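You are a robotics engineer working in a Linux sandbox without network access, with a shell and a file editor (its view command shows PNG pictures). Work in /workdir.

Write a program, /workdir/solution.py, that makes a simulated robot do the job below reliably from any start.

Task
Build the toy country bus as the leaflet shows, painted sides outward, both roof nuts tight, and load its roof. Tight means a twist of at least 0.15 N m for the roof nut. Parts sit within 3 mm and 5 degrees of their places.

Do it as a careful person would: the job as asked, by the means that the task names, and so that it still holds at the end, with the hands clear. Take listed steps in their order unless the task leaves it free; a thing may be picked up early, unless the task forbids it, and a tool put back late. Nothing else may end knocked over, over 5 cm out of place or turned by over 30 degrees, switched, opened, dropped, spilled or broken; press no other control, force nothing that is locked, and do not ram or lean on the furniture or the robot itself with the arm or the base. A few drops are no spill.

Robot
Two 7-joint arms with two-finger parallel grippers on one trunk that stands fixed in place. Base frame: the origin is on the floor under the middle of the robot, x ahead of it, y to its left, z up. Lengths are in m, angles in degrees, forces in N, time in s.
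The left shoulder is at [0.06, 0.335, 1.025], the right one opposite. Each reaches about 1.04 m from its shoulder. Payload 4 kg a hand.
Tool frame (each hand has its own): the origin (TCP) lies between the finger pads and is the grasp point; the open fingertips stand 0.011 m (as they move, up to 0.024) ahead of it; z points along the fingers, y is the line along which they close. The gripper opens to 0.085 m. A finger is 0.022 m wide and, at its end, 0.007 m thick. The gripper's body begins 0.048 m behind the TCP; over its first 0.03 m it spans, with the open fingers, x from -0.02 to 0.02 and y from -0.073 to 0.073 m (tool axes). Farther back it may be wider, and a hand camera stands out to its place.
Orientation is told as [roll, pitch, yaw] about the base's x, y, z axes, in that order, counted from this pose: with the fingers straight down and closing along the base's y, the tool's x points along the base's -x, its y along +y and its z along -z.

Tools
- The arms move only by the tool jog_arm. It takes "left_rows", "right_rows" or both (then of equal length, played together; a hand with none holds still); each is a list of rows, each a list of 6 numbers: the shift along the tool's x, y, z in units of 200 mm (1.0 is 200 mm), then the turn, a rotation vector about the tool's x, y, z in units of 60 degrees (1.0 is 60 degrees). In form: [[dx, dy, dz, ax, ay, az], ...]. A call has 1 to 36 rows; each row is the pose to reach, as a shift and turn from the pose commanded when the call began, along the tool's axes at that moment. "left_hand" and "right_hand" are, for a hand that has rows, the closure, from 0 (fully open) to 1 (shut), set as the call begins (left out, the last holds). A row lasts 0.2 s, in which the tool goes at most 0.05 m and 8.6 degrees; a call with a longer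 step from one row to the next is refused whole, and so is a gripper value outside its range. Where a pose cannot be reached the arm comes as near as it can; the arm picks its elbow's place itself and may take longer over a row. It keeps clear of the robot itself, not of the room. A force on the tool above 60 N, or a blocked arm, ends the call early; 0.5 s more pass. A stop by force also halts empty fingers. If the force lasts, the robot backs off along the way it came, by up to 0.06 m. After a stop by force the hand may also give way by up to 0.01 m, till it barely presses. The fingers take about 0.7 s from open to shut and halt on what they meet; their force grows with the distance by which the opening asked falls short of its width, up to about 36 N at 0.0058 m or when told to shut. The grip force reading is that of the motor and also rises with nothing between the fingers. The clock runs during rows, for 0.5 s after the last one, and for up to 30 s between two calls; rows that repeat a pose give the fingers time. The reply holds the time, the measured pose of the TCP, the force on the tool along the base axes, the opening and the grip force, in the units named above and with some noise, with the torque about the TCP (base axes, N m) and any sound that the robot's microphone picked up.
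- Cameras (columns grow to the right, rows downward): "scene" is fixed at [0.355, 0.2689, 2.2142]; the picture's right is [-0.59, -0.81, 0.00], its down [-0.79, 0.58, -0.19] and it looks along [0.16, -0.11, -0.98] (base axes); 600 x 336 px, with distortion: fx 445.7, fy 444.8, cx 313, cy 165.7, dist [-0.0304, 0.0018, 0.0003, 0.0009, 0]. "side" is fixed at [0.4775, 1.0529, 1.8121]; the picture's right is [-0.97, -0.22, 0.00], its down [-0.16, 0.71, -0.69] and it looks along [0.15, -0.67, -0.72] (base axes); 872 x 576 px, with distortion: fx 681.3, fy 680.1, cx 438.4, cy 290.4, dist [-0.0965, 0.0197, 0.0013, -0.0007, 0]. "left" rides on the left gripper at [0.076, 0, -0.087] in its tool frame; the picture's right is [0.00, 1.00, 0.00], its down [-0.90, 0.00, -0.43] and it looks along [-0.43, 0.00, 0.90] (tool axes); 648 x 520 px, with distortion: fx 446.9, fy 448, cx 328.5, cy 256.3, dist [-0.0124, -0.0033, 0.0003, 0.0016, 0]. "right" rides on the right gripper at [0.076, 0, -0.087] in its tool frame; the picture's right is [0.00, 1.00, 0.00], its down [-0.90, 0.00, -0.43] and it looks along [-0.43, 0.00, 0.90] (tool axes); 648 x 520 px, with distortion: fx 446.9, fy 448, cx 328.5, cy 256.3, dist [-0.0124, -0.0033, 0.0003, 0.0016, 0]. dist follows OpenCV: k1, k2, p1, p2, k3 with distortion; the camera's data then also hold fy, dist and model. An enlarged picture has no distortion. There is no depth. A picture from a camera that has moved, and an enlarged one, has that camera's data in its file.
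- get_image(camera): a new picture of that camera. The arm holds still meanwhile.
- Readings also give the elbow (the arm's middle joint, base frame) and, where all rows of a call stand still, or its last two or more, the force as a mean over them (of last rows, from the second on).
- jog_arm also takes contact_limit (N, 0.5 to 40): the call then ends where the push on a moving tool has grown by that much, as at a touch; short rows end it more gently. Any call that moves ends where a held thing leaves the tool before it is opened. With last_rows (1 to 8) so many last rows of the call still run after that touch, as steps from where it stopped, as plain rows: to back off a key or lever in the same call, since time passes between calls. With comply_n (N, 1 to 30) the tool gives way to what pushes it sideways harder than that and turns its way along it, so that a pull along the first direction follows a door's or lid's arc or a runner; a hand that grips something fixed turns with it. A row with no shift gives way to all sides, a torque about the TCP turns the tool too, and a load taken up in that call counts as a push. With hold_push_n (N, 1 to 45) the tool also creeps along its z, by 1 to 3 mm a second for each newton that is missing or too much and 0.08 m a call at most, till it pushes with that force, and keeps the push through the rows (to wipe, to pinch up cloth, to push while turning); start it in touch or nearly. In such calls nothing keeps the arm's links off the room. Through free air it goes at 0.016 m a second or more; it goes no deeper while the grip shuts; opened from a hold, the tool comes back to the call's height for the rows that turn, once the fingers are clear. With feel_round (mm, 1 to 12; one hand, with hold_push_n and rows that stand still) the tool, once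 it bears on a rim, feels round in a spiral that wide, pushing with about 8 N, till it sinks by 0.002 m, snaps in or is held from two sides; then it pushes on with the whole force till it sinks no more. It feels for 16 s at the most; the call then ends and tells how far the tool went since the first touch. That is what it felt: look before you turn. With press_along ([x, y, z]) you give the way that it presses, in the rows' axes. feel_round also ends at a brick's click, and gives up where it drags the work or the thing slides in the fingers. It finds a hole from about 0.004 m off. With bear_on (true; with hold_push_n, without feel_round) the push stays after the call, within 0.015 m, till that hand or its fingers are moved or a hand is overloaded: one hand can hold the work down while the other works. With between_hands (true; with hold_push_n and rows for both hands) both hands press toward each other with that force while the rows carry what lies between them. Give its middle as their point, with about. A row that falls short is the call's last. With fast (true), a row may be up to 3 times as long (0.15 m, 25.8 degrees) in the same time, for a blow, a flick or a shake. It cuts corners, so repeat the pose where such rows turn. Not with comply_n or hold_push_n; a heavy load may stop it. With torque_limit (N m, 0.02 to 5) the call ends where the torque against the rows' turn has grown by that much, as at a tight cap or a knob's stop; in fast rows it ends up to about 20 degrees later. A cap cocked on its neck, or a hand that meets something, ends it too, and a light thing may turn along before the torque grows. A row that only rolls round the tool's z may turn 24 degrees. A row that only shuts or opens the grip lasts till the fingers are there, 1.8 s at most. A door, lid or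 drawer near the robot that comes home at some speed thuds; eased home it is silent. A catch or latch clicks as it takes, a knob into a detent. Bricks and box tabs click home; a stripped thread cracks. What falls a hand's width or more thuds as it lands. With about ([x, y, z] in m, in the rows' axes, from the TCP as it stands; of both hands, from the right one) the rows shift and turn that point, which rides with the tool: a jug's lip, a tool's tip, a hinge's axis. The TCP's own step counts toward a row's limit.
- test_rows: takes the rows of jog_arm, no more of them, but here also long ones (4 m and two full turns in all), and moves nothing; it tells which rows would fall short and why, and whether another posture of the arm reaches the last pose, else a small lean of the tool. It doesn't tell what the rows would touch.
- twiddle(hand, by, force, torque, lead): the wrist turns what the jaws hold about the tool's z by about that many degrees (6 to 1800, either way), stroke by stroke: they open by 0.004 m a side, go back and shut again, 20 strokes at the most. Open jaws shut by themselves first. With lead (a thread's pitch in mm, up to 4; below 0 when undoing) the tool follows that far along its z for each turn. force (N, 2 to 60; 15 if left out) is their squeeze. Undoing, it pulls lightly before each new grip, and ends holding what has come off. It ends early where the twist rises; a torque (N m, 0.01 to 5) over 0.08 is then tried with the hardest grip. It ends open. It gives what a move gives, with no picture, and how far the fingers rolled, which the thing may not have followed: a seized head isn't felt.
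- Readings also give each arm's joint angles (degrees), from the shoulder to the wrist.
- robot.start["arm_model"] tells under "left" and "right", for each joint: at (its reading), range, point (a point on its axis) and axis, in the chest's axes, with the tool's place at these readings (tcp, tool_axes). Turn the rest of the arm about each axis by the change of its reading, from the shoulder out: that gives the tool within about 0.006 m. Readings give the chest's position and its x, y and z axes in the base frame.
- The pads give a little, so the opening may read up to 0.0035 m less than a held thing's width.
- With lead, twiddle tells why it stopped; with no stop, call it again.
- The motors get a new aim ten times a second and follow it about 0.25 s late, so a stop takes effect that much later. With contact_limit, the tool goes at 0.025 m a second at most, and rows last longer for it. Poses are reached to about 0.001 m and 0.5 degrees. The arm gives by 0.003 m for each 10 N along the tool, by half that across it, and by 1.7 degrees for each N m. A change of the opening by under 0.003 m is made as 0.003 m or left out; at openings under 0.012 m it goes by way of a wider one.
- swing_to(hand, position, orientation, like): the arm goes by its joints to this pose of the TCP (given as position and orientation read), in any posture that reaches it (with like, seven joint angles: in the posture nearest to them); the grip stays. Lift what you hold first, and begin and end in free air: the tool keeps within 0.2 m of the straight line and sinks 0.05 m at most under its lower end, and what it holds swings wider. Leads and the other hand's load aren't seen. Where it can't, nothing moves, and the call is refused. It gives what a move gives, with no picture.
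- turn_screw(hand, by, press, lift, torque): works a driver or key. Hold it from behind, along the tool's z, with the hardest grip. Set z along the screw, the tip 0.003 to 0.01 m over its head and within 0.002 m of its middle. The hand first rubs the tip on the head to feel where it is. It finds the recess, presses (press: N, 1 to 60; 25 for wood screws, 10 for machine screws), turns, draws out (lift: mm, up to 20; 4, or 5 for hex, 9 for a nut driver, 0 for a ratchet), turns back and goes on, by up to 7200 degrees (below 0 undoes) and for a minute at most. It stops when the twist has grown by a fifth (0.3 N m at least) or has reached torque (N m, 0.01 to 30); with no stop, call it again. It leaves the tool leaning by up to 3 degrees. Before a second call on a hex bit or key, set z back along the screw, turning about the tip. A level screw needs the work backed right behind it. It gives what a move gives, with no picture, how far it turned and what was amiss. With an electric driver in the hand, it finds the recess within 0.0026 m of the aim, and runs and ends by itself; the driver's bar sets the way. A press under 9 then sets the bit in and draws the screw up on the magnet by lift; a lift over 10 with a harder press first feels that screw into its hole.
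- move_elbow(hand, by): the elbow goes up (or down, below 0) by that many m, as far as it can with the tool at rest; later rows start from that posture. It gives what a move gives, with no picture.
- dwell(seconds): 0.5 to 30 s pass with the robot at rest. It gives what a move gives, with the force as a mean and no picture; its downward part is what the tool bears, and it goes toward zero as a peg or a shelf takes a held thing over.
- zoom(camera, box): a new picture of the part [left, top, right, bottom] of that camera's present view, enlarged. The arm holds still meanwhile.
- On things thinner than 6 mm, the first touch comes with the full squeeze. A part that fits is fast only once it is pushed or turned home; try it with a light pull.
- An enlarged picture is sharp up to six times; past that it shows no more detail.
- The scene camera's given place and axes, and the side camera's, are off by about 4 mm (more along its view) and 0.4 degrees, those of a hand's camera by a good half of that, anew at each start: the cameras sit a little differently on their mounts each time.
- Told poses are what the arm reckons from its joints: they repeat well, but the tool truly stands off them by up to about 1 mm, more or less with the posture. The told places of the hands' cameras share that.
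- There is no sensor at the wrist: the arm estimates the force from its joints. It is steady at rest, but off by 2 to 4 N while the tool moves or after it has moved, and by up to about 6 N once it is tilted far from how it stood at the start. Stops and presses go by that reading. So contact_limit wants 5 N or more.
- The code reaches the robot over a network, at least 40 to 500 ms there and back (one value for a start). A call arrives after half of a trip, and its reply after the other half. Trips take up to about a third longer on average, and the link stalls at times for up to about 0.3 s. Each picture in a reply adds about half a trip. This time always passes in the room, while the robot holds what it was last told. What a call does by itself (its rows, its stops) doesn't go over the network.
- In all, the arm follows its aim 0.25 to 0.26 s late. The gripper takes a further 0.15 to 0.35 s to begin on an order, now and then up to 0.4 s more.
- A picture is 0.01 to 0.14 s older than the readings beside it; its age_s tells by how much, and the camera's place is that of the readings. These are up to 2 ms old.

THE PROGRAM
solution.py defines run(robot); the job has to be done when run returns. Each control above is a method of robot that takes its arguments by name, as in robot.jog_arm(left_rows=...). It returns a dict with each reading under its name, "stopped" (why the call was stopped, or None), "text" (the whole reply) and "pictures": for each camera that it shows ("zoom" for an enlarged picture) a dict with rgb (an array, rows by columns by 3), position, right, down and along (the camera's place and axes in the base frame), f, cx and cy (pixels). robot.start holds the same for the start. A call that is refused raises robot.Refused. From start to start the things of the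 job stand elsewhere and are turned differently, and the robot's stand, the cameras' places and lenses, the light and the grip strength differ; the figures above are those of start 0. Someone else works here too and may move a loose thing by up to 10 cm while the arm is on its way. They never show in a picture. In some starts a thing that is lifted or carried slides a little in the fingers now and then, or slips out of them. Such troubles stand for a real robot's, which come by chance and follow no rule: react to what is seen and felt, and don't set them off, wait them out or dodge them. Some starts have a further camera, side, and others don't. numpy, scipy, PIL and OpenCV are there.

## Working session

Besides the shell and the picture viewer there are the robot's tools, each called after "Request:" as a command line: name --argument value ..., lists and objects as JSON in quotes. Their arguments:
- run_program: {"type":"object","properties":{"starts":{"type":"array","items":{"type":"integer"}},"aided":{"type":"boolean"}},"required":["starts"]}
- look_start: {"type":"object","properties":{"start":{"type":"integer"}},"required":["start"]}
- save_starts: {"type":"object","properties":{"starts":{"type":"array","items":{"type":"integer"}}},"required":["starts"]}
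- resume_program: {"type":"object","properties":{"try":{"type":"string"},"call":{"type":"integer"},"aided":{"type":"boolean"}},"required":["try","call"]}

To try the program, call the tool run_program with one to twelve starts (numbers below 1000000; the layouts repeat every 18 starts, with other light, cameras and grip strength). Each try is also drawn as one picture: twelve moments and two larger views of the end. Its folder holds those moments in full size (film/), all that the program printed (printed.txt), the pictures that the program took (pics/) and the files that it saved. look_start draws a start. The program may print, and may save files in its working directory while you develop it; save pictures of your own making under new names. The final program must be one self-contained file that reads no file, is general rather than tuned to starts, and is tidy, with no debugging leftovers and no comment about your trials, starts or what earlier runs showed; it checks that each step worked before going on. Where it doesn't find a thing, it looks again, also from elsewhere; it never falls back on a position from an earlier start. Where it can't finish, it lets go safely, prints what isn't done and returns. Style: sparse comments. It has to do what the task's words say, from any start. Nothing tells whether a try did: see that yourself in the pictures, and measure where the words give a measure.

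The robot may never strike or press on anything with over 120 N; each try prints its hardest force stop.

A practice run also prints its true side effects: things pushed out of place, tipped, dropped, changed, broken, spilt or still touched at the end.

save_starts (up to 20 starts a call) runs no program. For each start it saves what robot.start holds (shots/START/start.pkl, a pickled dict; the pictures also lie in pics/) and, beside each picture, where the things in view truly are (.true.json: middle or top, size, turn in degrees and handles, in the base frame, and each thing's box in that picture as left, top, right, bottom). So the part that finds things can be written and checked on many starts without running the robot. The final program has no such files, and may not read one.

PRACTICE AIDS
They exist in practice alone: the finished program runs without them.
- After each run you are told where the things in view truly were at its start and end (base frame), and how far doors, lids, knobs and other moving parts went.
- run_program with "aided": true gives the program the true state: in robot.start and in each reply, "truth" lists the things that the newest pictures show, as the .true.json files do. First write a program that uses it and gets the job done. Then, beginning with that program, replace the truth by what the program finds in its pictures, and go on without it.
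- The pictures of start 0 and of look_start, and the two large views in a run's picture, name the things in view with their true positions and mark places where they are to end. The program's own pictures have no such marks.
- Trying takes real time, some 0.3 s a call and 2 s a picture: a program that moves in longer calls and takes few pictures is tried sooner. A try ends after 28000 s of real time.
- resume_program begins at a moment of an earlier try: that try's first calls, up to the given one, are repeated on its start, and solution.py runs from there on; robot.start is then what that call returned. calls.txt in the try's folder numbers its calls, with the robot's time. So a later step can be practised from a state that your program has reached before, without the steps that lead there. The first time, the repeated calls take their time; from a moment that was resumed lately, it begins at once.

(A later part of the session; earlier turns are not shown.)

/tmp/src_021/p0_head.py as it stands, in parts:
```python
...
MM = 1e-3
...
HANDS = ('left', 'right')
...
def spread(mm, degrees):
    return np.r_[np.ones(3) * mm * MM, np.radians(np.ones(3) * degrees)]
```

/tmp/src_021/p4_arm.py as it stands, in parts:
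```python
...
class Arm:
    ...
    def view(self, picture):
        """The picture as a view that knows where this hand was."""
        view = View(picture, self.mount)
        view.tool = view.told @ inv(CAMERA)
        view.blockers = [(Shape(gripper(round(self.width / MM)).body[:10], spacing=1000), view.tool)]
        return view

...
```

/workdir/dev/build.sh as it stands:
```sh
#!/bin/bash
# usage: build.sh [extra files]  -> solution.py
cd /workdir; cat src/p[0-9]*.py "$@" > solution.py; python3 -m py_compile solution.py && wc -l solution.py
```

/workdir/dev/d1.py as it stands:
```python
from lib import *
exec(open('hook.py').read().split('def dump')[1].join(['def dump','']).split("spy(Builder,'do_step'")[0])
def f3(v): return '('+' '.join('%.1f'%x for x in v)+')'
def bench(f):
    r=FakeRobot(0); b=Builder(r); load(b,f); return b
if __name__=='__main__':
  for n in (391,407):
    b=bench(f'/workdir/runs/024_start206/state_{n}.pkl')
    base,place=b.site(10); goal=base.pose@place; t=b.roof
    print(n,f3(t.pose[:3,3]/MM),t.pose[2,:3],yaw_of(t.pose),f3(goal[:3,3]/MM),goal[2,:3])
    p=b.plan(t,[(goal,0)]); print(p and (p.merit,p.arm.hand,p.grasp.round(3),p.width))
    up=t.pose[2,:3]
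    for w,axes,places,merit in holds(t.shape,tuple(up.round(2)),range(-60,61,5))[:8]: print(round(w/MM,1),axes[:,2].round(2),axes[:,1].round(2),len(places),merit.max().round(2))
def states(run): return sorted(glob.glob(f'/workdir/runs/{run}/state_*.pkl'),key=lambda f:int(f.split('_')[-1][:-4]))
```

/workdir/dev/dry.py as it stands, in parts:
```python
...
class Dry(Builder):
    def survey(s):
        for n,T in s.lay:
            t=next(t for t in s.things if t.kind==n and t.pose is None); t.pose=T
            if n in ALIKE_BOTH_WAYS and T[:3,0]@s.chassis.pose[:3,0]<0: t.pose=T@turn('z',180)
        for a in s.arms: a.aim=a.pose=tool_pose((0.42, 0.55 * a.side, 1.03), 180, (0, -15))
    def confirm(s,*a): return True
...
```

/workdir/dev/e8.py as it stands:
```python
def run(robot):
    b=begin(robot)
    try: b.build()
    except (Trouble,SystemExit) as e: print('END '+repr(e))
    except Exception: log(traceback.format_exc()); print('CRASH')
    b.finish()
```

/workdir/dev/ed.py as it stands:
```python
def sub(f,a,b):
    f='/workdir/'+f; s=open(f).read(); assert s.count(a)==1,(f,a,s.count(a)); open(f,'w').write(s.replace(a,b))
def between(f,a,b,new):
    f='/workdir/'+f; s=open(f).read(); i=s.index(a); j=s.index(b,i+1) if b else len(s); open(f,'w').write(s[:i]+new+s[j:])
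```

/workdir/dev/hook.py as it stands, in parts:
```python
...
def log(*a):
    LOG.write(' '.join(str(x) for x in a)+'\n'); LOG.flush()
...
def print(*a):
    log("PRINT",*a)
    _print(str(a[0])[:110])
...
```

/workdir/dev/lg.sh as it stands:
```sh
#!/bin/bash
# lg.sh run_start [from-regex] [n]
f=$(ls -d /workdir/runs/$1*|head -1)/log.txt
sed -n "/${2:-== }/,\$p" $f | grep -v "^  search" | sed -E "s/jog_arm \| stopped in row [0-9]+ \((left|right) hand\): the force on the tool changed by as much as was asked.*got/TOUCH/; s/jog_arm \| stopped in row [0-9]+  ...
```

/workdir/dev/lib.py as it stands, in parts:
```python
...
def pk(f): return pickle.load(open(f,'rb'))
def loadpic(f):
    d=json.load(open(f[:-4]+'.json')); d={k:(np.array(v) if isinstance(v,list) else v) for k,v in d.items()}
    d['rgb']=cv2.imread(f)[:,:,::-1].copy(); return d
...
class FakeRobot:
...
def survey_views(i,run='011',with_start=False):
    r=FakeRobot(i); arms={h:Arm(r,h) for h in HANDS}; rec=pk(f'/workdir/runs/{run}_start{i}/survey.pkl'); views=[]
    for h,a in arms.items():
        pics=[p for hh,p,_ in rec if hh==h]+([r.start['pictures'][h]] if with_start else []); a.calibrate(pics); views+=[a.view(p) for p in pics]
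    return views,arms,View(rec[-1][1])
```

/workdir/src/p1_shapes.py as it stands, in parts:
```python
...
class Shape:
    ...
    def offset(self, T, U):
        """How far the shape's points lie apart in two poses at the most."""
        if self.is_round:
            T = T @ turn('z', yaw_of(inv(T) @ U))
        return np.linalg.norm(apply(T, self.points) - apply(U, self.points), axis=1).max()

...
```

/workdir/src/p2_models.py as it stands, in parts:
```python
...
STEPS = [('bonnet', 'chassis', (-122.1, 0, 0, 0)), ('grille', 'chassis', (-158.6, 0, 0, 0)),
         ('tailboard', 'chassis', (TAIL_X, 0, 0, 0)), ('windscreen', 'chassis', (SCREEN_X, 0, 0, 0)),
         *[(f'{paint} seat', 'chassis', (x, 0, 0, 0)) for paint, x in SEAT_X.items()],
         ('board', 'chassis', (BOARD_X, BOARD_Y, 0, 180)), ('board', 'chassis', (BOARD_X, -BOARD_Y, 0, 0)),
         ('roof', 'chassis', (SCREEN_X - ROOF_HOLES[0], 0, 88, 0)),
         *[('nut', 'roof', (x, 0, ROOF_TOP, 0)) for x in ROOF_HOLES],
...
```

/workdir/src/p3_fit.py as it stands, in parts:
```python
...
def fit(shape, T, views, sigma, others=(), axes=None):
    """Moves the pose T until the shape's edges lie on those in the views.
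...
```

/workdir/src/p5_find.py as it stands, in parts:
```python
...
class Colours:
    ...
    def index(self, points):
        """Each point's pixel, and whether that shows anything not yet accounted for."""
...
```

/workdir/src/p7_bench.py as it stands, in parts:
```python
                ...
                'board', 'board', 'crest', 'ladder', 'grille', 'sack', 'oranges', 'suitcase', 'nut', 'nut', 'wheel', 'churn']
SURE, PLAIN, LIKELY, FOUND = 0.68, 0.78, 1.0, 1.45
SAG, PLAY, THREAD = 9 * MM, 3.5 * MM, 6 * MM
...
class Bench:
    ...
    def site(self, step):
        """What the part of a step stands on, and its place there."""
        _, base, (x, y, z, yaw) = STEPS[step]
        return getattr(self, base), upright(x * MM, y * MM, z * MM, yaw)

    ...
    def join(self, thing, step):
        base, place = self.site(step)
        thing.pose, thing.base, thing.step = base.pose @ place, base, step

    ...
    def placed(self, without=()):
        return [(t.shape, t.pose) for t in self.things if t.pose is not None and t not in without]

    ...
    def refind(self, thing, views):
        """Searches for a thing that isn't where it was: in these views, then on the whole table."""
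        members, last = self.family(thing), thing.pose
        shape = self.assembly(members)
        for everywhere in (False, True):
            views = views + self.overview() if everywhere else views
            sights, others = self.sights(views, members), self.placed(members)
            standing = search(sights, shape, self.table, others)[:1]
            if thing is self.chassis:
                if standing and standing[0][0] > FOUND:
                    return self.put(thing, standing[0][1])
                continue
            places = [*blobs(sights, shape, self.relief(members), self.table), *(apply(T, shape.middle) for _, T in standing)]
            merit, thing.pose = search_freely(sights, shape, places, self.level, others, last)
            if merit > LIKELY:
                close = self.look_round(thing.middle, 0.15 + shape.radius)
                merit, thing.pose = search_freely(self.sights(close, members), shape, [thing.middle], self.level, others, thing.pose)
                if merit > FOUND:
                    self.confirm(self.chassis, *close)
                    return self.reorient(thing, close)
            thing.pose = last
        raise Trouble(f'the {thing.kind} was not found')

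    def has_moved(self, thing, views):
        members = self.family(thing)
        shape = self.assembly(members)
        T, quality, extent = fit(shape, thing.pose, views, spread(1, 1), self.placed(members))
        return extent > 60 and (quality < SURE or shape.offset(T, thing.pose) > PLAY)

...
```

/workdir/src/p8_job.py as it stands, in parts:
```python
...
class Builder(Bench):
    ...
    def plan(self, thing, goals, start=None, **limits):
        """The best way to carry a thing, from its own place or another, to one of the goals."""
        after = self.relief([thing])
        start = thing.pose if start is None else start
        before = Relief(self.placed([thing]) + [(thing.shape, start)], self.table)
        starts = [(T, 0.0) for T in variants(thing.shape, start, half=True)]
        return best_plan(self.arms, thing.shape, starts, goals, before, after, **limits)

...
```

View /workdir/v/s.jpg

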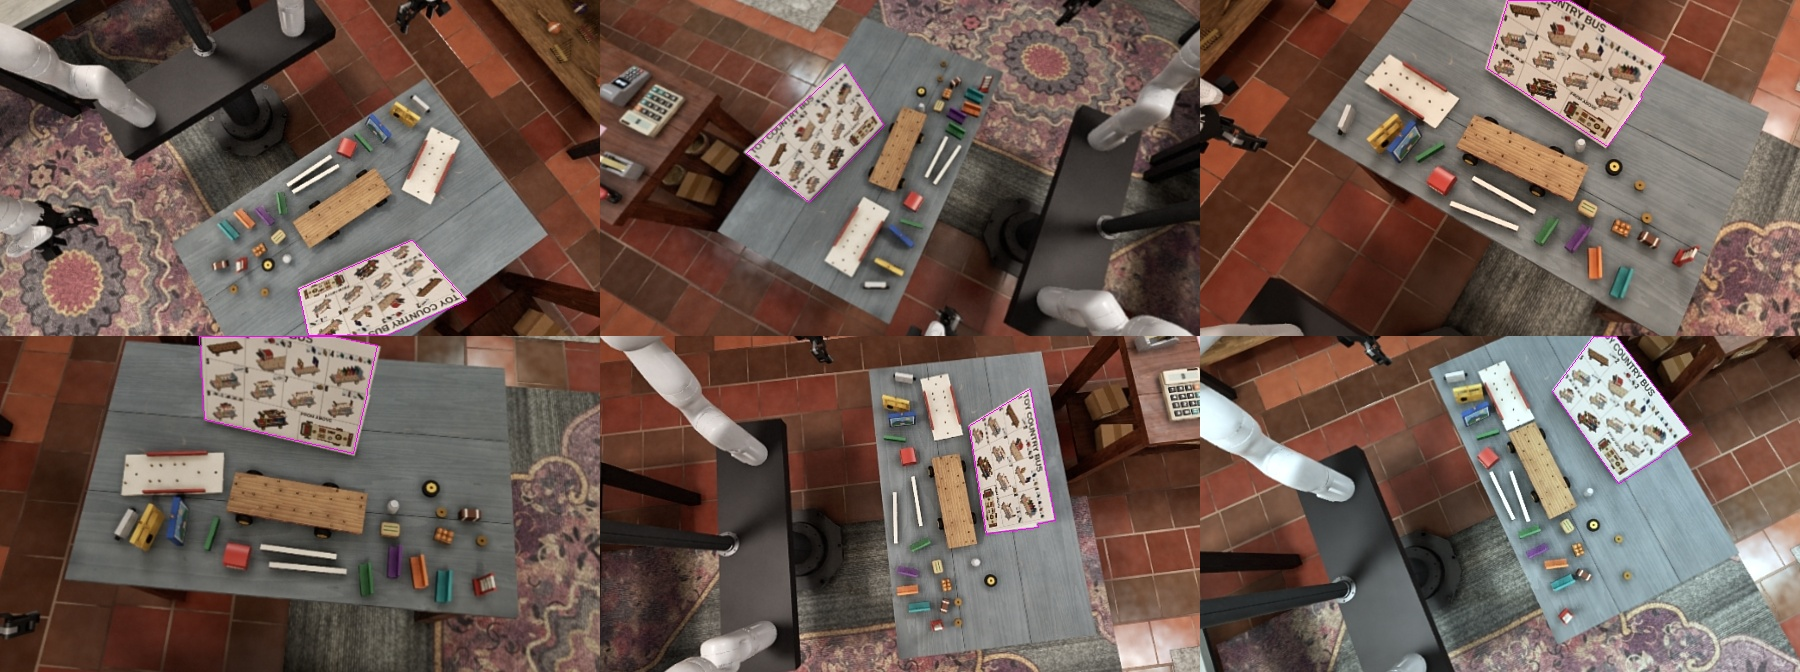

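```bash
cd /workdir; grep -B8 -A6 "free m1.76" runs/0{19,20,21,22,23,24}_start*/log.txt | cut -c1-190 | grep -v has_moved; grep -h "free m1\.\|free m0\." runs/0{19,20,21,22,23}_start*/log.txt; grep -B3 -A6 "has_moved crest loose q0.28" runs/024*/log.txt | cut -c1-170
```

```text
runs/019_start1/log.txt-   #364 fit board q0.98 (0.9 -0.6 0.7)(-0.0 0.0 0.0)
runs/019_start1/log.txt-   #368 gripped 12.0 (0.6 0.0 -0.0)(0.0 -0.2 0.0)
runs/019_start1/log.txt-DROPPED board
runs/019_start1/log.txt-== #373 t1097 cpu384 review board
runs/019_start1/log.txt-   #382 fit chassis q0.87 (0.2 -2.0 -0.0)(-0.0 -0.0 -0.1)
runs/019_start1/log.txt- #382 REFIND board
runs/019_start1/log.txt-  search board 1.42(569.5 58.5)-97 1.42(569.5 58.7)-97 1.14(565.1 55.7)-97
runs/019_start1/log.txt-  free m2.52 (574.4 56.6 746.0) (-0.00 1.00 0.00) -97
runs/019_start1/log.txt:  free m1.76 (574.5 56.8 746.0) (-0.00 1.00 0.00) -97
runs/019_start1/log.txt-   #390 fit chassis q0.81 (0.1 0.2 0.4)(-0.0 0.0 -0.1)
runs/019_start1/log.txt-  refound (574.5 56.8 746.0) (-0.00 1.00 0.00) -97
runs/019_start1/log.txt- #390 t1165 take board m-3.0 left w22 o34 at (-5.0 22.5 11.0) yaw 263>208 lean (-24.8 3.0) ease 111 128 from (585.4 55.5) to (571.4 45.2) up (-0.00 1.00 0.00)>(-1.00 
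runs/019_start1/log.txt-   #392 fit board q0.99 (0.3 0.3 0.5)(0.0 -0.0 -0.0)
runs/019_start1/log.txt-   #396 gripped 22.0 (0.2 0.0 0.3)(0.0 -0.1 0.0)
runs/019_start1/log.txt-   #400 fit board held q0.95 (0.1 -0.0 0.1)(0.2 -0.3 0.0)
  free m1.76 (574.5 56.8 746.0) (-0.00 1.00 0.00) -97
  free m0.43 (488.3 -228.2 785.7) (0.31 0.00 0.95) -179
  free m0.31 (595.0 -460.1 794.3) (0.06 0.93 0.35) -82
  free m0.33 (479.7 -235.3 765.5) (-0.28 -0.01 0.96) 0
  free m0.21 (609.2 -455.0 794.8) (-0.12 0.99 0.02) -62
  free m0.53 (500.0 -236.1 764.7) (-0.00 -0.00 1.00) 179
  free m0.22 (603.7 -461.0 793.5) (0.29 -0.95 -0.13) -55
  free m0.43 (500.0 -235.5 772.5) (0.27 0.02 0.96) -180
  free m0.17 (598.8 -454.8 791.9) (-0.04 1.00 0.04) -47
  free m1.05 (512.0 -235.4 797.8) (-0.71 0.33 -0.63) 33
  free m0.03 (512.4 -243.4 797.2) (-0.77 0.10 -0.62) 55
  free m1.05 (512.9 -257.3 789.2) (-0.20 0.91 -0.36) 58
  free m0.04 (519.1 -265.9 787.8) (-0.13 0.99 0.10) 65
  free m0.70 (527.2 -86.2 784.7) (0.56 -0.77 0.31) -151
  free m0.63 (470.6 -226.2 789.9) (0.75 0.66 -0.06) -171
  free m1.90 (701.8 -367.2 745.9) (0.00 -0.00 -1.00) 146
  free m1.11 (602.3 295.0 751.0) (0.00 -0.00 1.00) 124
  free m1.52 (602.4 294.4 751.0) (0.00 -0.00 1.00) 124
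  free m1.92 (627.1 57.3 751.0) (0.00 -0.00 1.00) -87
  free m1.90 (732.6 -8.0 808.5) (0.88 -0.01 -0.47) 85
runs/024_start200/log.txt-== #342 t537 cpu125 review board
runs/024_start200/log.txt-   #355 fit chassis q0.92 (-0.3 1.0 0.4)(0.0 -0.0 0.1) e6071
runs/024_start200/log.txt-  has_moved roof loose q0.97 e75 off1.6 False
runs/024_start200/log.txt:  has_moved crest loose q0.28 e132 off0.4 True
runs/024_start200/log.txt- #355 REFIND crest
runs/024_start200/log.txt-  search crest 2.15(585.3 210.4)-78 2.15(585.3 210.4)-78 2.14(585.3 210.4)-78
runs/024_start200/log.txt-  free m2.42 (585.3 210.4 751.0) (-0.00 -0.00 1.00) -78
runs/024_start200/log.txt-  free m2.53 (584.6 210.9 751.0) (0.00 -0.00 1.00) -78
runs/024_start200/log.txt-   #364 fit chassis q0.82 (-1.0 -0.6 -0.6)(-0.0 -0.0 -0.3) e670
runs/024_start200/log.txt-  mark not green 1.71
```

```bash
cd /workdir; grep -B12 -A10 "free m1.52" runs/02*_start*/log.txt | cut -c1-190 | grep -v has_moved; cat dev/e12.py
```

```text
runs/022_start3/log.txt-   #60 jog_arm | stopped in row 5 (left hand): TOUCH [[0.2, 1.0, 2.8]]
runs/022_start3/log.txt-   #63 fit crest q0.98 (-0.2 0.2 -0.5)(-0.0 0.0 -0.3) e87
runs/022_start3/log.txt-  mark not green 1.6
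runs/022_start3/log.txt-  hole shade 0.32
runs/022_start3/log.txt-PRINT Trouble the crest stands on its head
runs/022_start3/log.txt-== #68 t173 cpu81 review crest
runs/022_start3/log.txt-   #78 fit chassis q0.89 (0.6 0.3 0.0)(-0.1 0.0 -0.0) e1392
runs/022_start3/log.txt- #78 REFIND crest
runs/022_start3/log.txt-  search crest 2.15(602.4 294.3)124 2.15(602.4 294.3)124 2.15(602.4 294.3)124
runs/022_start3/log.txt-  free m2.32 (602.4 294.3 751.0) (0.00 -0.00 1.00) 124
runs/022_start3/log.txt-  free m1.11 (602.3 295.0 751.0) (0.00 -0.00 1.00) 124
runs/022_start3/log.txt-  search crest 1.40(602.4 294.4)124 1.39(602.4 294.4)124 1.14(602.3 294.2)-56
runs/022_start3/log.txt:  free m1.52 (602.4 294.4 751.0) (0.00 -0.00 1.00) 124
runs/022_start3/log.txt-  free m2.52 (572.2 299.3 751.0) (-0.00 -0.00 1.00) 123
runs/022_start3/log.txt-   #123 fit chassis q0.80 (0.3 1.2 0.4)(0.0 0.0 0.2) e296
runs/022_start3/log.txt-  mark not green 1.59
runs/022_start3/log.txt-  hole shade 0.31
runs/022_start3/log.txt-  refound (572.2 299.3 751.0) (-0.00 0.00 -1.00) 123
runs/022_start3/log.txt- #123 t328 take crest m-2.0 left w12 o24 at (0.0 -10.0 -7.5) yaw 33>245 lean (21.6 -33.7) ease 35 115 from (572.2 299.3) to (598.0 284.8) up (-0.00 0.00 -1.00)>(0.00 
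runs/022_start3/log.txt-   #126 fit crest q0.99 (0.3 0.1 -0.2)(0.0 -0.0 0.0) e87
runs/022_start3/log.txt-   #130 gripped 12.0 (-0.0 0.0 -0.0)(0.0 -0.1 0.0)
runs/022_start3/log.txt-   #135 fit crest held q0.97 (0.0 0.1 -0.7)(-0.0 -0.1 0.0) e37
runs/022_start3/log.txt-   #137 jog_arm | stopped in row 5 (left hand): TOUCH [[-0.3, -0.2, 3.4]]
def run(robot):
    b=begin(robot); b.survey()
    for kind in ('crest','board'):
        t=next(t for t in b.things if t.kind==kind); dump(b,'TEST '+kind); b.focus=t
        m=frame(t.shape.middle); t.pose=t.pose@m@turn('y' if kind=='board' else 'x',180)@inv(m)
        for k in range(5):
            try:
                if k: b.empty_hands(); b.review(b.focus)
                if not t.stands or t.pose[2,2]<0.99: b.restand(t)
                print(f'OK {kind} {f3(t.middle/MM)} {yaw_of(t.pose):.0f}'); break
            except Trouble as e: print('Trouble '+str(e))
            except Exception: log(traceback.format_exc()); print('CRASH'); break
    dump(b,'end'); b.finish()
```

```bash
cd /workdir; ls runs/023*; grep -n "^==\|REFIND\|has_moved\|free m\|refound\|fit chassis" runs/023*/log.txt | head -20; ls runs/023*/pics | head -20; cat dev/e13.py
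```

```text
calls.txt
film
film.png
fits
held
log.txt
pics
printed.txt
solution.py
state_240.pkl
state_276.pkl
state_316.pkl
state_373.pkl
state_421.pkl
state_434.pkl
1:   #237 fit chassis q0.90 (0.3 -0.1 -0.2)(0.0 -0.0 0.1) e393
4:   #240 fit chassis q0.90 (-0.1 -0.1 0.5)(-0.0 0.0 0.1) e828
8:== #240 t367 cpu2 review chassis
9:   #251 fit chassis q0.89 (-0.5 -0.1 0.0)(-0.0 -0.0 0.0) e5686
10: #251 REFIND roof
12:  free m2.15 (753.8 413.3 751.3) (-0.00 0.00 1.00) -91
13:  free m2.48 (752.2 412.9 751.3) (-0.00 0.00 1.00) -91
14:   #261 fit chassis q0.89 (-0.5 0.2 -0.6)(0.0 0.0 0.2) e518
15:  refound (752.2 412.9 751.3) (-0.00 0.00 1.00) -91
16: #261 REFIND teal seat
18:  free m1.90 (732.6 -8.0 808.5) (0.88 -0.01 -0.47) 85
19:  free m2.15 (733.0 -4.3 818.9) (-0.44 -0.00 0.90) -94
20:   #276 fit chassis q0.88 (0.3 -0.2 1.2)(-0.0 -0.0 -0.3) e2751
21:  refound (733.0 -4.3 818.9) (-0.44 -0.00 0.90) -94
23:== #276 t495 cpu62 teal seat
38:   #305 fit chassis q0.93 (0.2 0.2 -0.7)(-0.1 0.0 -0.1) e282
41:   #308 fit chassis q0.93 (0.0 0.4 0.1)(0.0 0.0 -0.1) e284
44:   #310 fit chassis q0.92 (0.1 -0.2 -0.1)(0.0 0.0 -0.0) e250
46:   #313 fit chassis q0.92 (-0.0 -0.1 -0.1)(-0.0 0.0 0.1) e386
49:   #316 fit chassis q0.92 (0.1 -0.8 0.3)(-0.0 0.0 0.1) e834
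271_left.json
271_left.png
272_left.json
272_left.png
275_left.json
275_left.png
280_left.json
280_left.png
282_left.json
282_left.png
284_left.json
284_left.png
288_right.json
288_right.png
292_left.json
292_left.png
294_left.json
294_left.png
296_left.json
296_left.png
def run(robot):
    b=begin(robot,'/workdir/runs/021_start136/state_236.pkl'); arm=b.arms[0]
    t=next(t for t in b.things if t.kind=='teal seat'); step=t.step; t.base=t.step=None; base,place=b.site(step)
    log('above',b.see_home(t,base,place,arm.look()))
    log('side',b.see_home(t,base,place,*b.look_at(t.middle,[SIDELONG],[arm])))
    b.join(t,step); b.focus=b.chassis
    do=b.do_step
    def stop(k):
        if STEPS[k][0]=='nut': raise SystemExit
        do(k)
    b.do_step=stop
    try: b.review(b.chassis); b.build()
    except (Trouble,SystemExit) as e: print('END '+repr(e))
    except Exception: log(traceback.format_exc()); print('CRASH')
    b.finish()
```

```bash
cd /workdir/dev; export OMP_NUM_THREADS=1 OPENBLAS_NUM_THREADS=1; ls ../runs/023*/pics | sort -n | head -30 | tr '\n' ' '; cat >> d1.py <<'E'
def pics(b,run,lo,hi):
    out=[]
    for f in sorted(glob.glob(f'/workdir/runs/{run}/pics/*.png'),key=lambda f:int(os.path.basename(f).split('_')[0])):
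        n,h=os.path.basename(f)[:-4].split('_')[:2]
        if lo<=int(n)<=hi and h in HANDS:
            a=b.arms[HANDS.index(h)]; a.width=0.085; out.append(a.view(loadpic(f)))
    return out
E
cat > d3.py <<'E'
from d1 import *
b=bench('/workdir/runs/023_start136/state_240.pkl') if os.path.exists('/workdir/runs/023_start136') else bench(glob.glob('/workdir/runs/023*/state_240.pkl')[0])
run=os.path.basename(glob.glob('/workdir/runs/023*')[0])
v=pics(b,run,241,251); print(len(v)); print(b.confirm(b.chassis,*v))
for t in b.things:
    if t.base:
        T,q,e=fit(t.shape,t.pose,v,spread(1,1),b.placed([t])); print(t.kind,round(q,2),round(e),round(t.shape.offset(T,t.pose)/MM,1))
E
python3 d3.py
```

```text
271_left.json 271_left.png 272_left.json 272_left.png 275_left.json 275_left.png 280_left.json 280_left.png 282_left.json 282_left.png 284_left.json 284_left.png 288_right.json 288_right.png 292_left.json 292_left.png 294_left.json 294_left.png 296_left.json 296_left.png 299_left.json 299_left.png 303_left.json 303_left.png 307_left.json 307_left.png 311_left.json 311_left.png 315_left.json 315_left.png 0
False
tailboard 0.0 0 0.0
windscreen 0.0 0 0.0
bonnet 0.0 0 0.0
green seat 0.0 0 0.0
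orange seat 0.0 0 0.0
purple seat 0.0 0 0.0
teal seat 0.0 0 0.0
grille 0.0 0 0.0
```

```bash
cd /workdir/dev; python3 - <<'E'
from ed import *
sub('src/p7_bench.py',"SURE, PLAIN, LIKELY, FOUND = 0.68, 0.78, 1.0, 1.45","SURE, PLAIN = 0.68, 0.78\nLIKELY, FOUND, CERTAIN = 1.0, 1.45, 2.0")
sub('src/p7_bench.py',"                if merit > FOUND:\n                    self.confirm(self.chassis, *close)","                if merit > (FOUND if everywhere else CERTAIN):\n                    self.confirm(self.chassis, *close)")
sub('src/p7_bench.py',"return extent > 60 and (quality < SURE or shape.offset(T, thing.pose) > PLAY)","return extent > 60 and (quality < SURE or bool(thing.base) and shape.offset(T, thing.pose) > 5 * MM)")
E
cat > st.py <<'E'
import re,sys,glob,collections
H=[];Q=collections.defaultdict(list)
for f in sorted(sum([glob.glob(f'/workdir/runs/{r}_start*/log.txt') for r in sys.argv[1:]],[])):
    tag=f.split('start')[1][:-8]; L=open(f).read().split('\n== ')[1:]
    for s in L:
        kind=re.match(r'#\d+ t\d+ cpu\d+ (.*)',s).group(1)
        hs=re.findall(r'misfit lower_home \((\S+) (\S+)\)',s)
        H+=[float(h[0]) for h in hs]
        if len(hs)>1: print(tag,kind,'tries',' '.join(h[0] for h in hs))
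        for q,a,b in re.findall(r'q(\S+) [^\n]*\n\s+misfit see_home \((\S+) (\S+)\)',s):
            Q[kind.split()[-1]].append(float(q))
            if max(abs(float(a)),float(b))>2.0: print('   check',tag,kind,q,a,b)
        for k,q in re.findall(r'fit (.*) held q(\S+)',s): Q['held '+k.split()[-1]].append(float(q))
        if kind=='nut': print(tag,'nut',re.findall(r'rolled: (\S+)',s))
        if kind=='board' and s.count('TOUCH')>3: print(tag,'board touches',s.count('TOUCH'))
print(sorted(collections.Counter(round(h) for h in H).items()))
print({k:sorted(v)[:3] for k,v in Q.items()})
E
python3 st.py 024
```

```text
200 nut ['790.0', '720.0', '669.0', '2.0']
200 nut ['820.0', '720.0', '644.0', '2.0']
200 crest tries 7.3 0.3
201 roof tries 6.3 2.3
   check 201 roof 0.93 0.9 2.5
201 nut []
201 nut ['790.0', '720.0', '670.0', '2.0']
201 nut ['820.0', '900.0', '464.0', '2.0']
201 ladder tries 7.0 6.8 8.5 0.2
204 nut ['790.0', '900.0', '464.0', '2.0']
204 nut ['820.0', '900.0', '465.0', '2.0']
204 wheel tries 7.7 1.0
204 churn tries 6.5 0.9
206 nut ['940.0', '900.0', '335.0', '2.0']
206 nut ['820.0', '900.0', '464.0', '1.0']
206 sack tries 7.8 7.6 9.3 -0.0
213 bonnet tries 8.0 1.4
213 nut ['940.0', '720.0', '516.0', '2.0']
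213 nut ['1000.0', '720.0', '438.0', '1.0']
215 tailboard tries 5.9 2.2
[(0, 13), (1, 60), (2, 13), (4, 1), (6, 3), (7, 3), (8, 5), (9, 1)]
{'bonnet': [0.91, 0.95, 0.96], 'held bonnet': [0.89, 0.9, 0.91], 'grille': [0.82, 0.83, 0.84], 'held grille': [0.84, 0.85, 0.85], 'tailboard': [0.92, 0.93, 0.94], 'held tailboard': [0.88, 0.89, 0.89], 'windscreen': [0.91, 0.93, 0.94], 'held windscreen': [0.83, 0.84, 0.84], 'seat': [0.89, 0.9, 0.92], 'held board': [0.96, 0.97, 0.97], 'held seat': [0.88, 0.89, 0.89], 'board': [0.94, 0.95, 0.95], 'held sack': [0.93, 0.93, 0.93], 'roof': [0.9, 0.9, 0.92], 'held roof': [0.81, 0.81, 0.81], 'nut': [0.86, 0.89, 0.89], 'held nut': [0.93, 0.94, 0.94], 'ladder': [0.95, 0.95, 0.95], 'held ladder': [0.92, 0.93, 0.93], 'crest': [0.92, 0.97, 0.97], 'held crest': [0.88, 0.9, 0.91], 'wheel': [0.95, 0.95, 0.97], 'held wheel': [0.94, 0.94, 0.94], 'churn': [0.85, 0.87, 0.9], 'held churn': [0.82, 0.83, 0.84], 'suitcase': [0.98, 0.98, 0.98], 'held suitcase': [0.94, 0.94, 0.94], 'oranges': [0.93, 0.94, 0.95], 'held oranges': [0.88, 0.89, 0.91], 'sack': [0.95, 0.95, 0.96]}
```

```bash
cd /workdir; dev/lg.sh 024_start201 "cpu[0-9]* ladder$" 50 | cut -c1-150; dev/lg.sh 024_start206 "cpu[0-9]* sack$" 45 | cut -c1-150
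```

```text
== #580 t1438 cpu280 ladder
 #580 t1438 take ladder m3.1 right w38 o50 at (5.0 0.0 97.5) yaw 122>91 lean (4.2 2.6) ease 153 95 from (568.8 -339.2) to (647.8 -180.5)
 #584 fit ladder q0.93 (-1.0 0.5 0.5)(-0.0 -0.0 -0.4) e244
 #588 gripped 38.1 (0.5 0.0 -0.5)(0.0 0.2 0.0)
 #592 fit ladder held q0.95 (0.1 0.1 0.0)(-0.3 0.0 -0.0) e236
 #592 fit chassis q0.91 (0.3 -0.5 0.2)(-0.0 0.0 -0.3) e228
 misfit line_up (19.1 7.3)
 #595 fit ladder held q0.95 (0.1 0.1 0.1)(-0.3 0.1 -0.0) e236
 #595 fit chassis q0.90 (0.6 0.3 0.0)(0.0 0.0 -0.1) e208
 misfit line_up (11.1 0.9)
 #597 TOUCH [[1.1, -0.7, -1.2]]
 #598 fit ladder held q0.94 (0.0 0.1 0.2)(-0.3 0.1 -0.0) e236
 #598 fit chassis q0.89 (0.3 -0.3 0.3)(-0.1 0.0 -0.1) e210
 misfit lower_home (7.0 0.8)
 #600 fit ladder held q0.95 (0.1 0.1 0.1)(-0.2 0.1 -0.0) e236
 #600 fit chassis q0.88 (-0.2 0.2 -0.0)(0.0 -0.0 -0.1) e209
 misfit line_up (12.0 0.3)
 #601 TOUCH [[-0.9, -1.3, -1.0]]
 #602 fit ladder held q0.95 (0.0 0.1 0.2)(-0.2 0.1 -0.0) e236
 #602 fit chassis q0.89 (0.3 -0.4 0.2)(-0.0 0.0 0.0) e209
 misfit lower_home (6.8 0.6)
 #604 fit ladder held q0.94 (0.0 0.1 0.1)(-0.2 0.1 -0.0) e236
 #604 fit chassis q0.89 (0.0 -0.0 -0.3)(0.0 -0.0 -0.0) e211
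 misfit line_up (12.7 2.0)
 #606 fit ladder held q0.94 (0.0 0.1 0.1)(-0.2 0.1 -0.0) e236
 #606 fit chassis q0.88 (0.1 0.4 -0.1)(-0.0 0.0 -0.1) e211
 misfit line_up (12.4 0.9)
 #608 TOUCH [[0.0, -0.4, 0.1]]
 #609 fit ladder held q0.94 (0.0 0.1 0.2)(-0.2 0.1 -0.0) e236
 #609 fit chassis q0.90 (0.0 -0.5 0.2)(-0.1 -0.0 0.0) e216
 misfit lower_home (8.5 0.5)
 #611 fit ladder held q0.94 (0.1 0.1 0.1)(-0.2 0.1 -0.0) e236
 #611 fit chassis q0.88 (0.0 0.5 -0.1)(-0.0 0.0 -0.1) e208
 misfit line_up (12.7 2.7)
 #613 fit ladder held q0.93 (0.1 0.1 0.1)(-0.2 0.1 -0.0) e236
 #613 fit chassis q0.88 (0.1 -0.2 0.1)(-0.0 0.0 0.0) e209
 misfit line_up (11.7 1.1)
 #616 fit ladder held q0.95 (0.0 0.1 0.2)(-0.3 0.1 0.0) e236
 #616 fit chassis q0.90 (-0.2 0.1 0.1)(-0.0 -0.0 0.0) e207
 misfit lower_home (0.2 0.8)
 #619 fit chassis q0.89 (-0.3 0.2 -0.3)(0.0 -0.0 0.3) e304
 #619 fit ladder q0.95 (-0.5 0.8 0.5)(-0.1 0.0 0.0) e244
 misfit see_home (0.6 0.9)
 #623 fit chassis q0.82 (-0.8 -0.0 0.2)(0.0 0.0 -0.2) e377
 #623 fit ladder q0.95 (0.3 0.4 -0.0)(0.2 -0.2 0.0) e161
 misfit see_home (0.1 0.8)
== #623 t1492 cpu287 crest
 #623 t1492 take crest m3.0 left w12 o24 at (0.0 0.0 39.5) yaw 190>181 lean (0.0 -0.0) ease 181 70 from (596.3 302.7) to (618.1 84.2)
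 #626 fit crest q0.94 (-0.5 -0.7 0.0)(0.0 -0.0 -0.4) e72
 #630 gripped 12.2 (0.5 0.0 0.0)(0.0 -0.2 0.0)
== #636 t1632 cpu265 sack
 #636 t1632 take sack m3.7 right w49 o61 at (0.0 0.0 39.5) yaw 183>181 lean (-0.0 0.0) ease 165 48 from (612.1 -280.9) to (594.2 5.7)
 #639 fit sack q0.94 (-1.0 -0.5 -0.1)(-0.0 0.0 0.1) e115
 #643 gripped 47.9 (-0.1 0.0 0.4)(0.0 0.1 0.0)
 #647 fit sack held q0.98 (0.0 0.0 0.2)(0.0 0.4 0.0) e97
 #647 fit roof q0.90 (0.1 0.6 0.4)(-0.0 -0.0 -0.0) e585
 misfit line_up (18.8 0.7)
 #650 fit sack held q0.96 (0.0 0.0 0.2)(0.0 0.4 0.0) e97
 #650 fit roof q0.90 (-0.0 -0.1 0.1)(-0.0 -0.0 0.0) e568
 misfit line_up (11.8 0.3)
 #651 TOUCH [[0.4, -0.6, 0.6]]
 #652 fit sack held q0.97 (0.0 0.0 0.2)(0.0 0.4 0.0) e97
 #652 fit roof q0.89 (0.0 0.1 0.1)(-0.0 -0.0 0.0) e549
 misfit lower_home (7.8 0.4)
 #654 fit sack held q0.96 (-0.0 0.0 0.2)(0.0 0.5 0.0) e97
 #654 fit roof q0.90 (-0.0 -0.1 0.0)(-0.0 -0.0 0.0) e568
 misfit line_up (12.3 0.4)
 #655 TOUCH [[-0.2, 0.9, 0.0]]
 #656 fit sack held q0.97 (0.0 0.0 0.3)(0.0 0.4 0.0) e97
 #656 fit roof q0.90 (0.2 0.1 0.2)(-0.0 -0.0 -0.0) e549
 misfit lower_home (7.6 0.4)
 #658 fit sack held q0.96 (0.0 0.0 0.3)(0.0 0.4 0.0) e97
 #658 fit roof q0.90 (-0.0 -0.2 -0.3)(-0.0 -0.0 -0.0) e546
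 misfit line_up (11.8 1.2)
 #660 TOUCH [[-0.1, 0.5, 0.8]]
 #661 fit sack held q0.97 (0.0 0.0 0.3)(0.0 0.4 0.0) e97
 #661 fit roof q0.91 (0.1 0.1 0.1)(-0.0 -0.0 -0.0) e535
 misfit lower_home (9.3 0.3)
 #663 fit sack held q0.96 (-0.1 0.0 0.2)(0.0 0.5 0.0) e97
 #663 fit roof q0.91 (-0.2 0.1 0.0)(-0.0 -0.0 0.0) e559
 misfit line_up (13.2 3.1)
 #666 fit sack held q0.95 (-0.0 0.0 0.2)(0.0 0.5 0.0) e97
 #666 fit roof q0.91 (0.0 -0.1 0.1)(-0.0 -0.0 0.1) e573
 misfit line_up (11.8 0.2)
 #668 fit sack held q0.97 (-0.1 0.0 0.1)(0.0 0.5 0.0) e82
 #668 fit roof q0.90 (-0.0 -0.1 0.0)(-0.0 -0.0 0.1) e501
 misfit lower_home (-0.0 0.3)
 #671 fit roof q0.91 (-0.0 0.3 -0.1)(-0.0 -0.0 -0.0) e660
 #671 fit sack q0.95 (-1.0 -0.1 0.1)(0.1 -0.2 0.1) e115
 misfit see_home (0.2 1.0)
 #673 fit roof q0.92 (-0.3 -0.7 -0.3)(0.0 -0.0 -0.2) e845
 #673 fit sack q0.97 (0.1 -0.3 -0.2)(0.0 -0.2 0.0) e102
 misfit see_home (-0.2 0.4)
== #673 t1684 cpu270 review chassis
 #682 fit chassis q0.85 (-0.3 1.0 0.3)(0.1 -0.1 -0.2) e5763
```

```bash
cd /workdir; dev/build.sh dev/hook.py dev/e8.py; df -h /workdir | tail -1
```

```text
2005 solution.py
/dev/vda        252G  5.7G   76G   7% /
```

Request:
run_program --starts '[300,301,302,303,304,305,306,307,308,309,310,311]'

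```text
start 300: the simulator could not run this start; take another

start 301: the simulator could not run this start; take another

start 302: the simulator could not run this start; take another

start 303: the simulator could not run this start; take another

start 304: the simulator could not run this start; take another

start 305: the simulator could not run this start; take another

start 306: the simulator could not run this start; take another

start 307: the simulator could not run this start; take another

start 308: the simulator could not run this start; take another

start 309: the program did not end by itself; ended at 33 s after 20 calls; force stops 0; side effects: none; picture: runs/025_start309/film.png
truly, at the start (base frame, m): bus chassis middle [0.765, 0.065, 0.769], turned -86.0 degrees; radiator grille middle [0.615, 0.541, 0.761], turned -65.0 degrees; bus bonnet middle [0.626, 0.227, 0.76], turned -96.0 degrees; windscreen frame middle [0.599, 0.465, 0.792], turned -90.0 degrees; bus tailboard middle [0.607, 0.361, 0.792], turned -104.0 degrees; green bus seat middle [0.598, -0.102, 0.765], turned -98.0 degrees; orange bus seat middle [0.577, -0.219, 0.765], turned -86.0 degrees; purple bus seat middle [0.622, -0.166, 0.765], turned -97.0 degrees; teal bus seat middle [0.592, -0.285, 0.765], turned -94.0 degrees; bus side board middle [0.57, 0.039, 0.751], turned -98.0 degrees; bus side board middle [0.621, 0.028, 0.751], turned -91.0 degrees; bus roof middle [0.753, 0.422, 0.751], turned -93.0 degrees; roof crest middle [0.596, 0.301, 0.751], turned -80.0 degrees; bus ladder middle [0.567, -0.339, 0.792], turned -58.0 degrees; toy coffee sack middle [0.704, -0.178, 0.755], turned -88.0 degrees; toy orange load middle [0.698,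 -0.249, 0.754], turned -86.0 degrees
truly, at the end (base frame, m): bus chassis middle [0.765, 0.065, 0.769], turned -86.0 degrees; radiator grille middle [0.615, 0.541, 0.761], turned -65.0 degrees; bus bonnet middle [0.626, 0.227, 0.76], turned -96.0 degrees; windscreen frame middle [0.599, 0.465, 0.792], turned -90.0 degrees; bus tailboard middle [0.607, 0.361, 0.792], turned -104.0 degrees; green bus seat middle [0.598, -0.102, 0.765], turned -98.0 degrees; orange bus seat middle [0.577, -0.219, 0.765], turned -86.0 degrees; purple bus seat middle [0.622, -0.166, 0.765], turned -97.0 degrees; teal bus seat middle [0.592, -0.285, 0.765], turned -94.0 degrees; bus side board middle [0.57, 0.039, 0.751], turned -98.0 degrees; bus side board middle [0.621, 0.028, 0.751], turned -91.0 degrees; bus roof middle [0.753, 0.422, 0.751], turned -93.0 degrees; roof crest middle [0.596, 0.301, 0.751], turned -80.0 degrees; bus ladder middle [0.567, -0.339, 0.792], turned -58.0 degrees; toy coffee sack middle [0.704, -0.178, 0.755], turned -88.0 degrees; toy orange load middle [0.698, -0.249, 0.754], turned -86.0 degrees

start 310: the simulator could not run this start; take another

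start 311: the simulator could not run this start; take another
```

```bash
cd /workdir; ls runs | tail -5; ls runs/025_start309; cat runs/025_start309/printed.txt runs/025_start309/log.txt; tail -3 runs/025_start309/calls.txt; free -m; uptime; ps aux --sort=-%mem | head -8 | cut -c1-200
```

```text
025_start307
025_start308
025_start309
025_start310
025_start311
calls.txt
film
film.png
log.txt
pics
printed.txt
solution.py
  search chassis 2.21(763.9 65.2)-86 2.20(763.8 65.3)-86 2.19(764.0 65.0)-86
  search roof 2.22(751.4 421.1)-93 2.21(751.2 421.3)-93 1.90(751.4 421.7)87
  search leaflet 2.08(929.3 191.9)-105 1.52(965.9 142.7)-83 1.44(1040.5 121.7)-59
  search tailboard 1.92(605.2 359.5)-104 1.92(605.0 359.5)-104 1.92(605.0 359.5)-104
  search windscreen 1.88(597.8 466.6)-90 1.88(597.8 466.6)-90 1.83(597.8 466.6)90
  search bonnet 2.07(624.8 226.2)-96 2.07(624.8 226.2)84 1.69(625.5 226.2)176
  search green seat 2.26(597.1 -102.0)-97 2.23(597.1 -102.1)-97 2.23(597.1 -102.1)-97
  search orange seat 2.18(575.9 -218.5)-87 2.16(575.8 -218.4)-86 1.52(575.6 -218.7)94
  search purple seat 1.99(620.9 -166.1)-97 1.95(620.9 -166.1)-97 1.73(621.0 -166.4)83
18 30.0 s get_image
19 32.8 s jog_arm
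20 33.0 s get_image
               total        used        free      shared  buff/cache   available
Mem:            3984         319        3742          13          92        3665
Swap:              0           0           0
 04:31:54 up 14:33,  0 users,  load average: 15.36, 19.38, 11.41
USER       PID %CPU %MEM    VSZ   RSS TTY      STAT START   TIME COMMAND
root         1  0.3  0.3  70400 15088 ?        S<Ll Jan01   2:49 /process_api --firecracker-init --addr 0.0.0.0:2024 --max-ws-buffer-size 32768 --block-local-connections --log-vsock-port 5002 --contro
agent    12676  0.0  0.1   7112  4208 ?        R    04:31   0:00 ps aux --sort=-%mem
agent      450  0.0  0.0   6244  3504 ?        Ss   Jan01   0:00 bash /dev/fd/3
agent    12665  0.0  0.0   6244  3496 ?        S    04:31   0:00 bash /dev/fd/3
agent    12678  0.0  0.0   7696  3376 ?        S    04:31   0:00 cut -c1-200
agent    12677  0.0  0.0   7696  3324 ?        S    04:31   0:00 head -8
```

```bash
cd /workdir/dev; export OMP_NUM_THREADS=1 OPENBLAS_NUM_THREADS=1; dmesg 2>/dev/null | tail -5; cat > d4.py <<'E'
import resource
def rss(): return resource.getrusage(resource.RUSAGE_SELF).ru_maxrss//1024
from d1 import *
print('import',rss())
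i=3; views,arms,scene=survey_views(i); print('views',rss())
b=Builder(FakeRobot(i)); b.overview=lambda shift=0:views; b.park=lambda a:None; b.look_across=lambda t:views[:2]
pic=pk(f'/workdir/runs/011_start{i}/survey.pkl')[-1][1]; b.robot.get_image=lambda camera:{'pictures':{'scene':pic}}
t0=time.time(); b.survey(); print('survey',rss(),time.time()-t0)
print([(t.kind,f3(t.pose[:2,3]/MM)) for t in b.things if t.pose is not None][:22])
t=b.things[6]; b.look_round=lambda *a:views[4:8]; t0=time.time()
try: b.refind(t,views)
except Trouble as e: print(e)
print('refind',rss(),time.time()-t0,f3(t.pose[:3,3]/MM))
for k in (0,1,2,4,8,10):
    base,place=b.site(k); t=next(t for t in b.things if t.kind==STEPS[k][0]); b.plan(t,[(base.pose@place,0)])
print('plan',rss())
E
python3 d4.py
```

```text
import 88
views 166
survey 555 68.67523002624512
[('chassis', '(765.1 64.4)'), ('roof', '(752.7 420.9)'), ('leaflet', '(935.0 190.7)'), ('tailboard', '(606.0 359.7)'), ('windscreen', '(598.9 466.4)'), ('bonnet', '(625.9 225.9)'), ('green seat', '(598.3 -103.5)'), ('orange seat', '(577.3 -220.8)'), ('purple seat', '(622.2 -167.7)'), ('teal seat', '(591.9 -286.9)'), ('board', '(570.3 37.3)'), ('board', '(621.2 26.3)'), ('crest', '(596.1 300.5)'), ('ladder', '(566.7 -341.0)'), ('grille', '(616.3 536.4)'), ('sack', '(704.0 -179.2)'), ('oranges', '(698.2 -250.3)'), ('suitcase', '(686.3 -315.0)'), ('nut', '(773.3 -387.1)'), ('nut', '(755.3 -310.4)'), ('wheel', '(800.8 -217.2)'), ('churn', '(765.1 -140.3)')]
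refind 555 32.49791860580444 (598.5 -103.5 740.0)
plan 555
```

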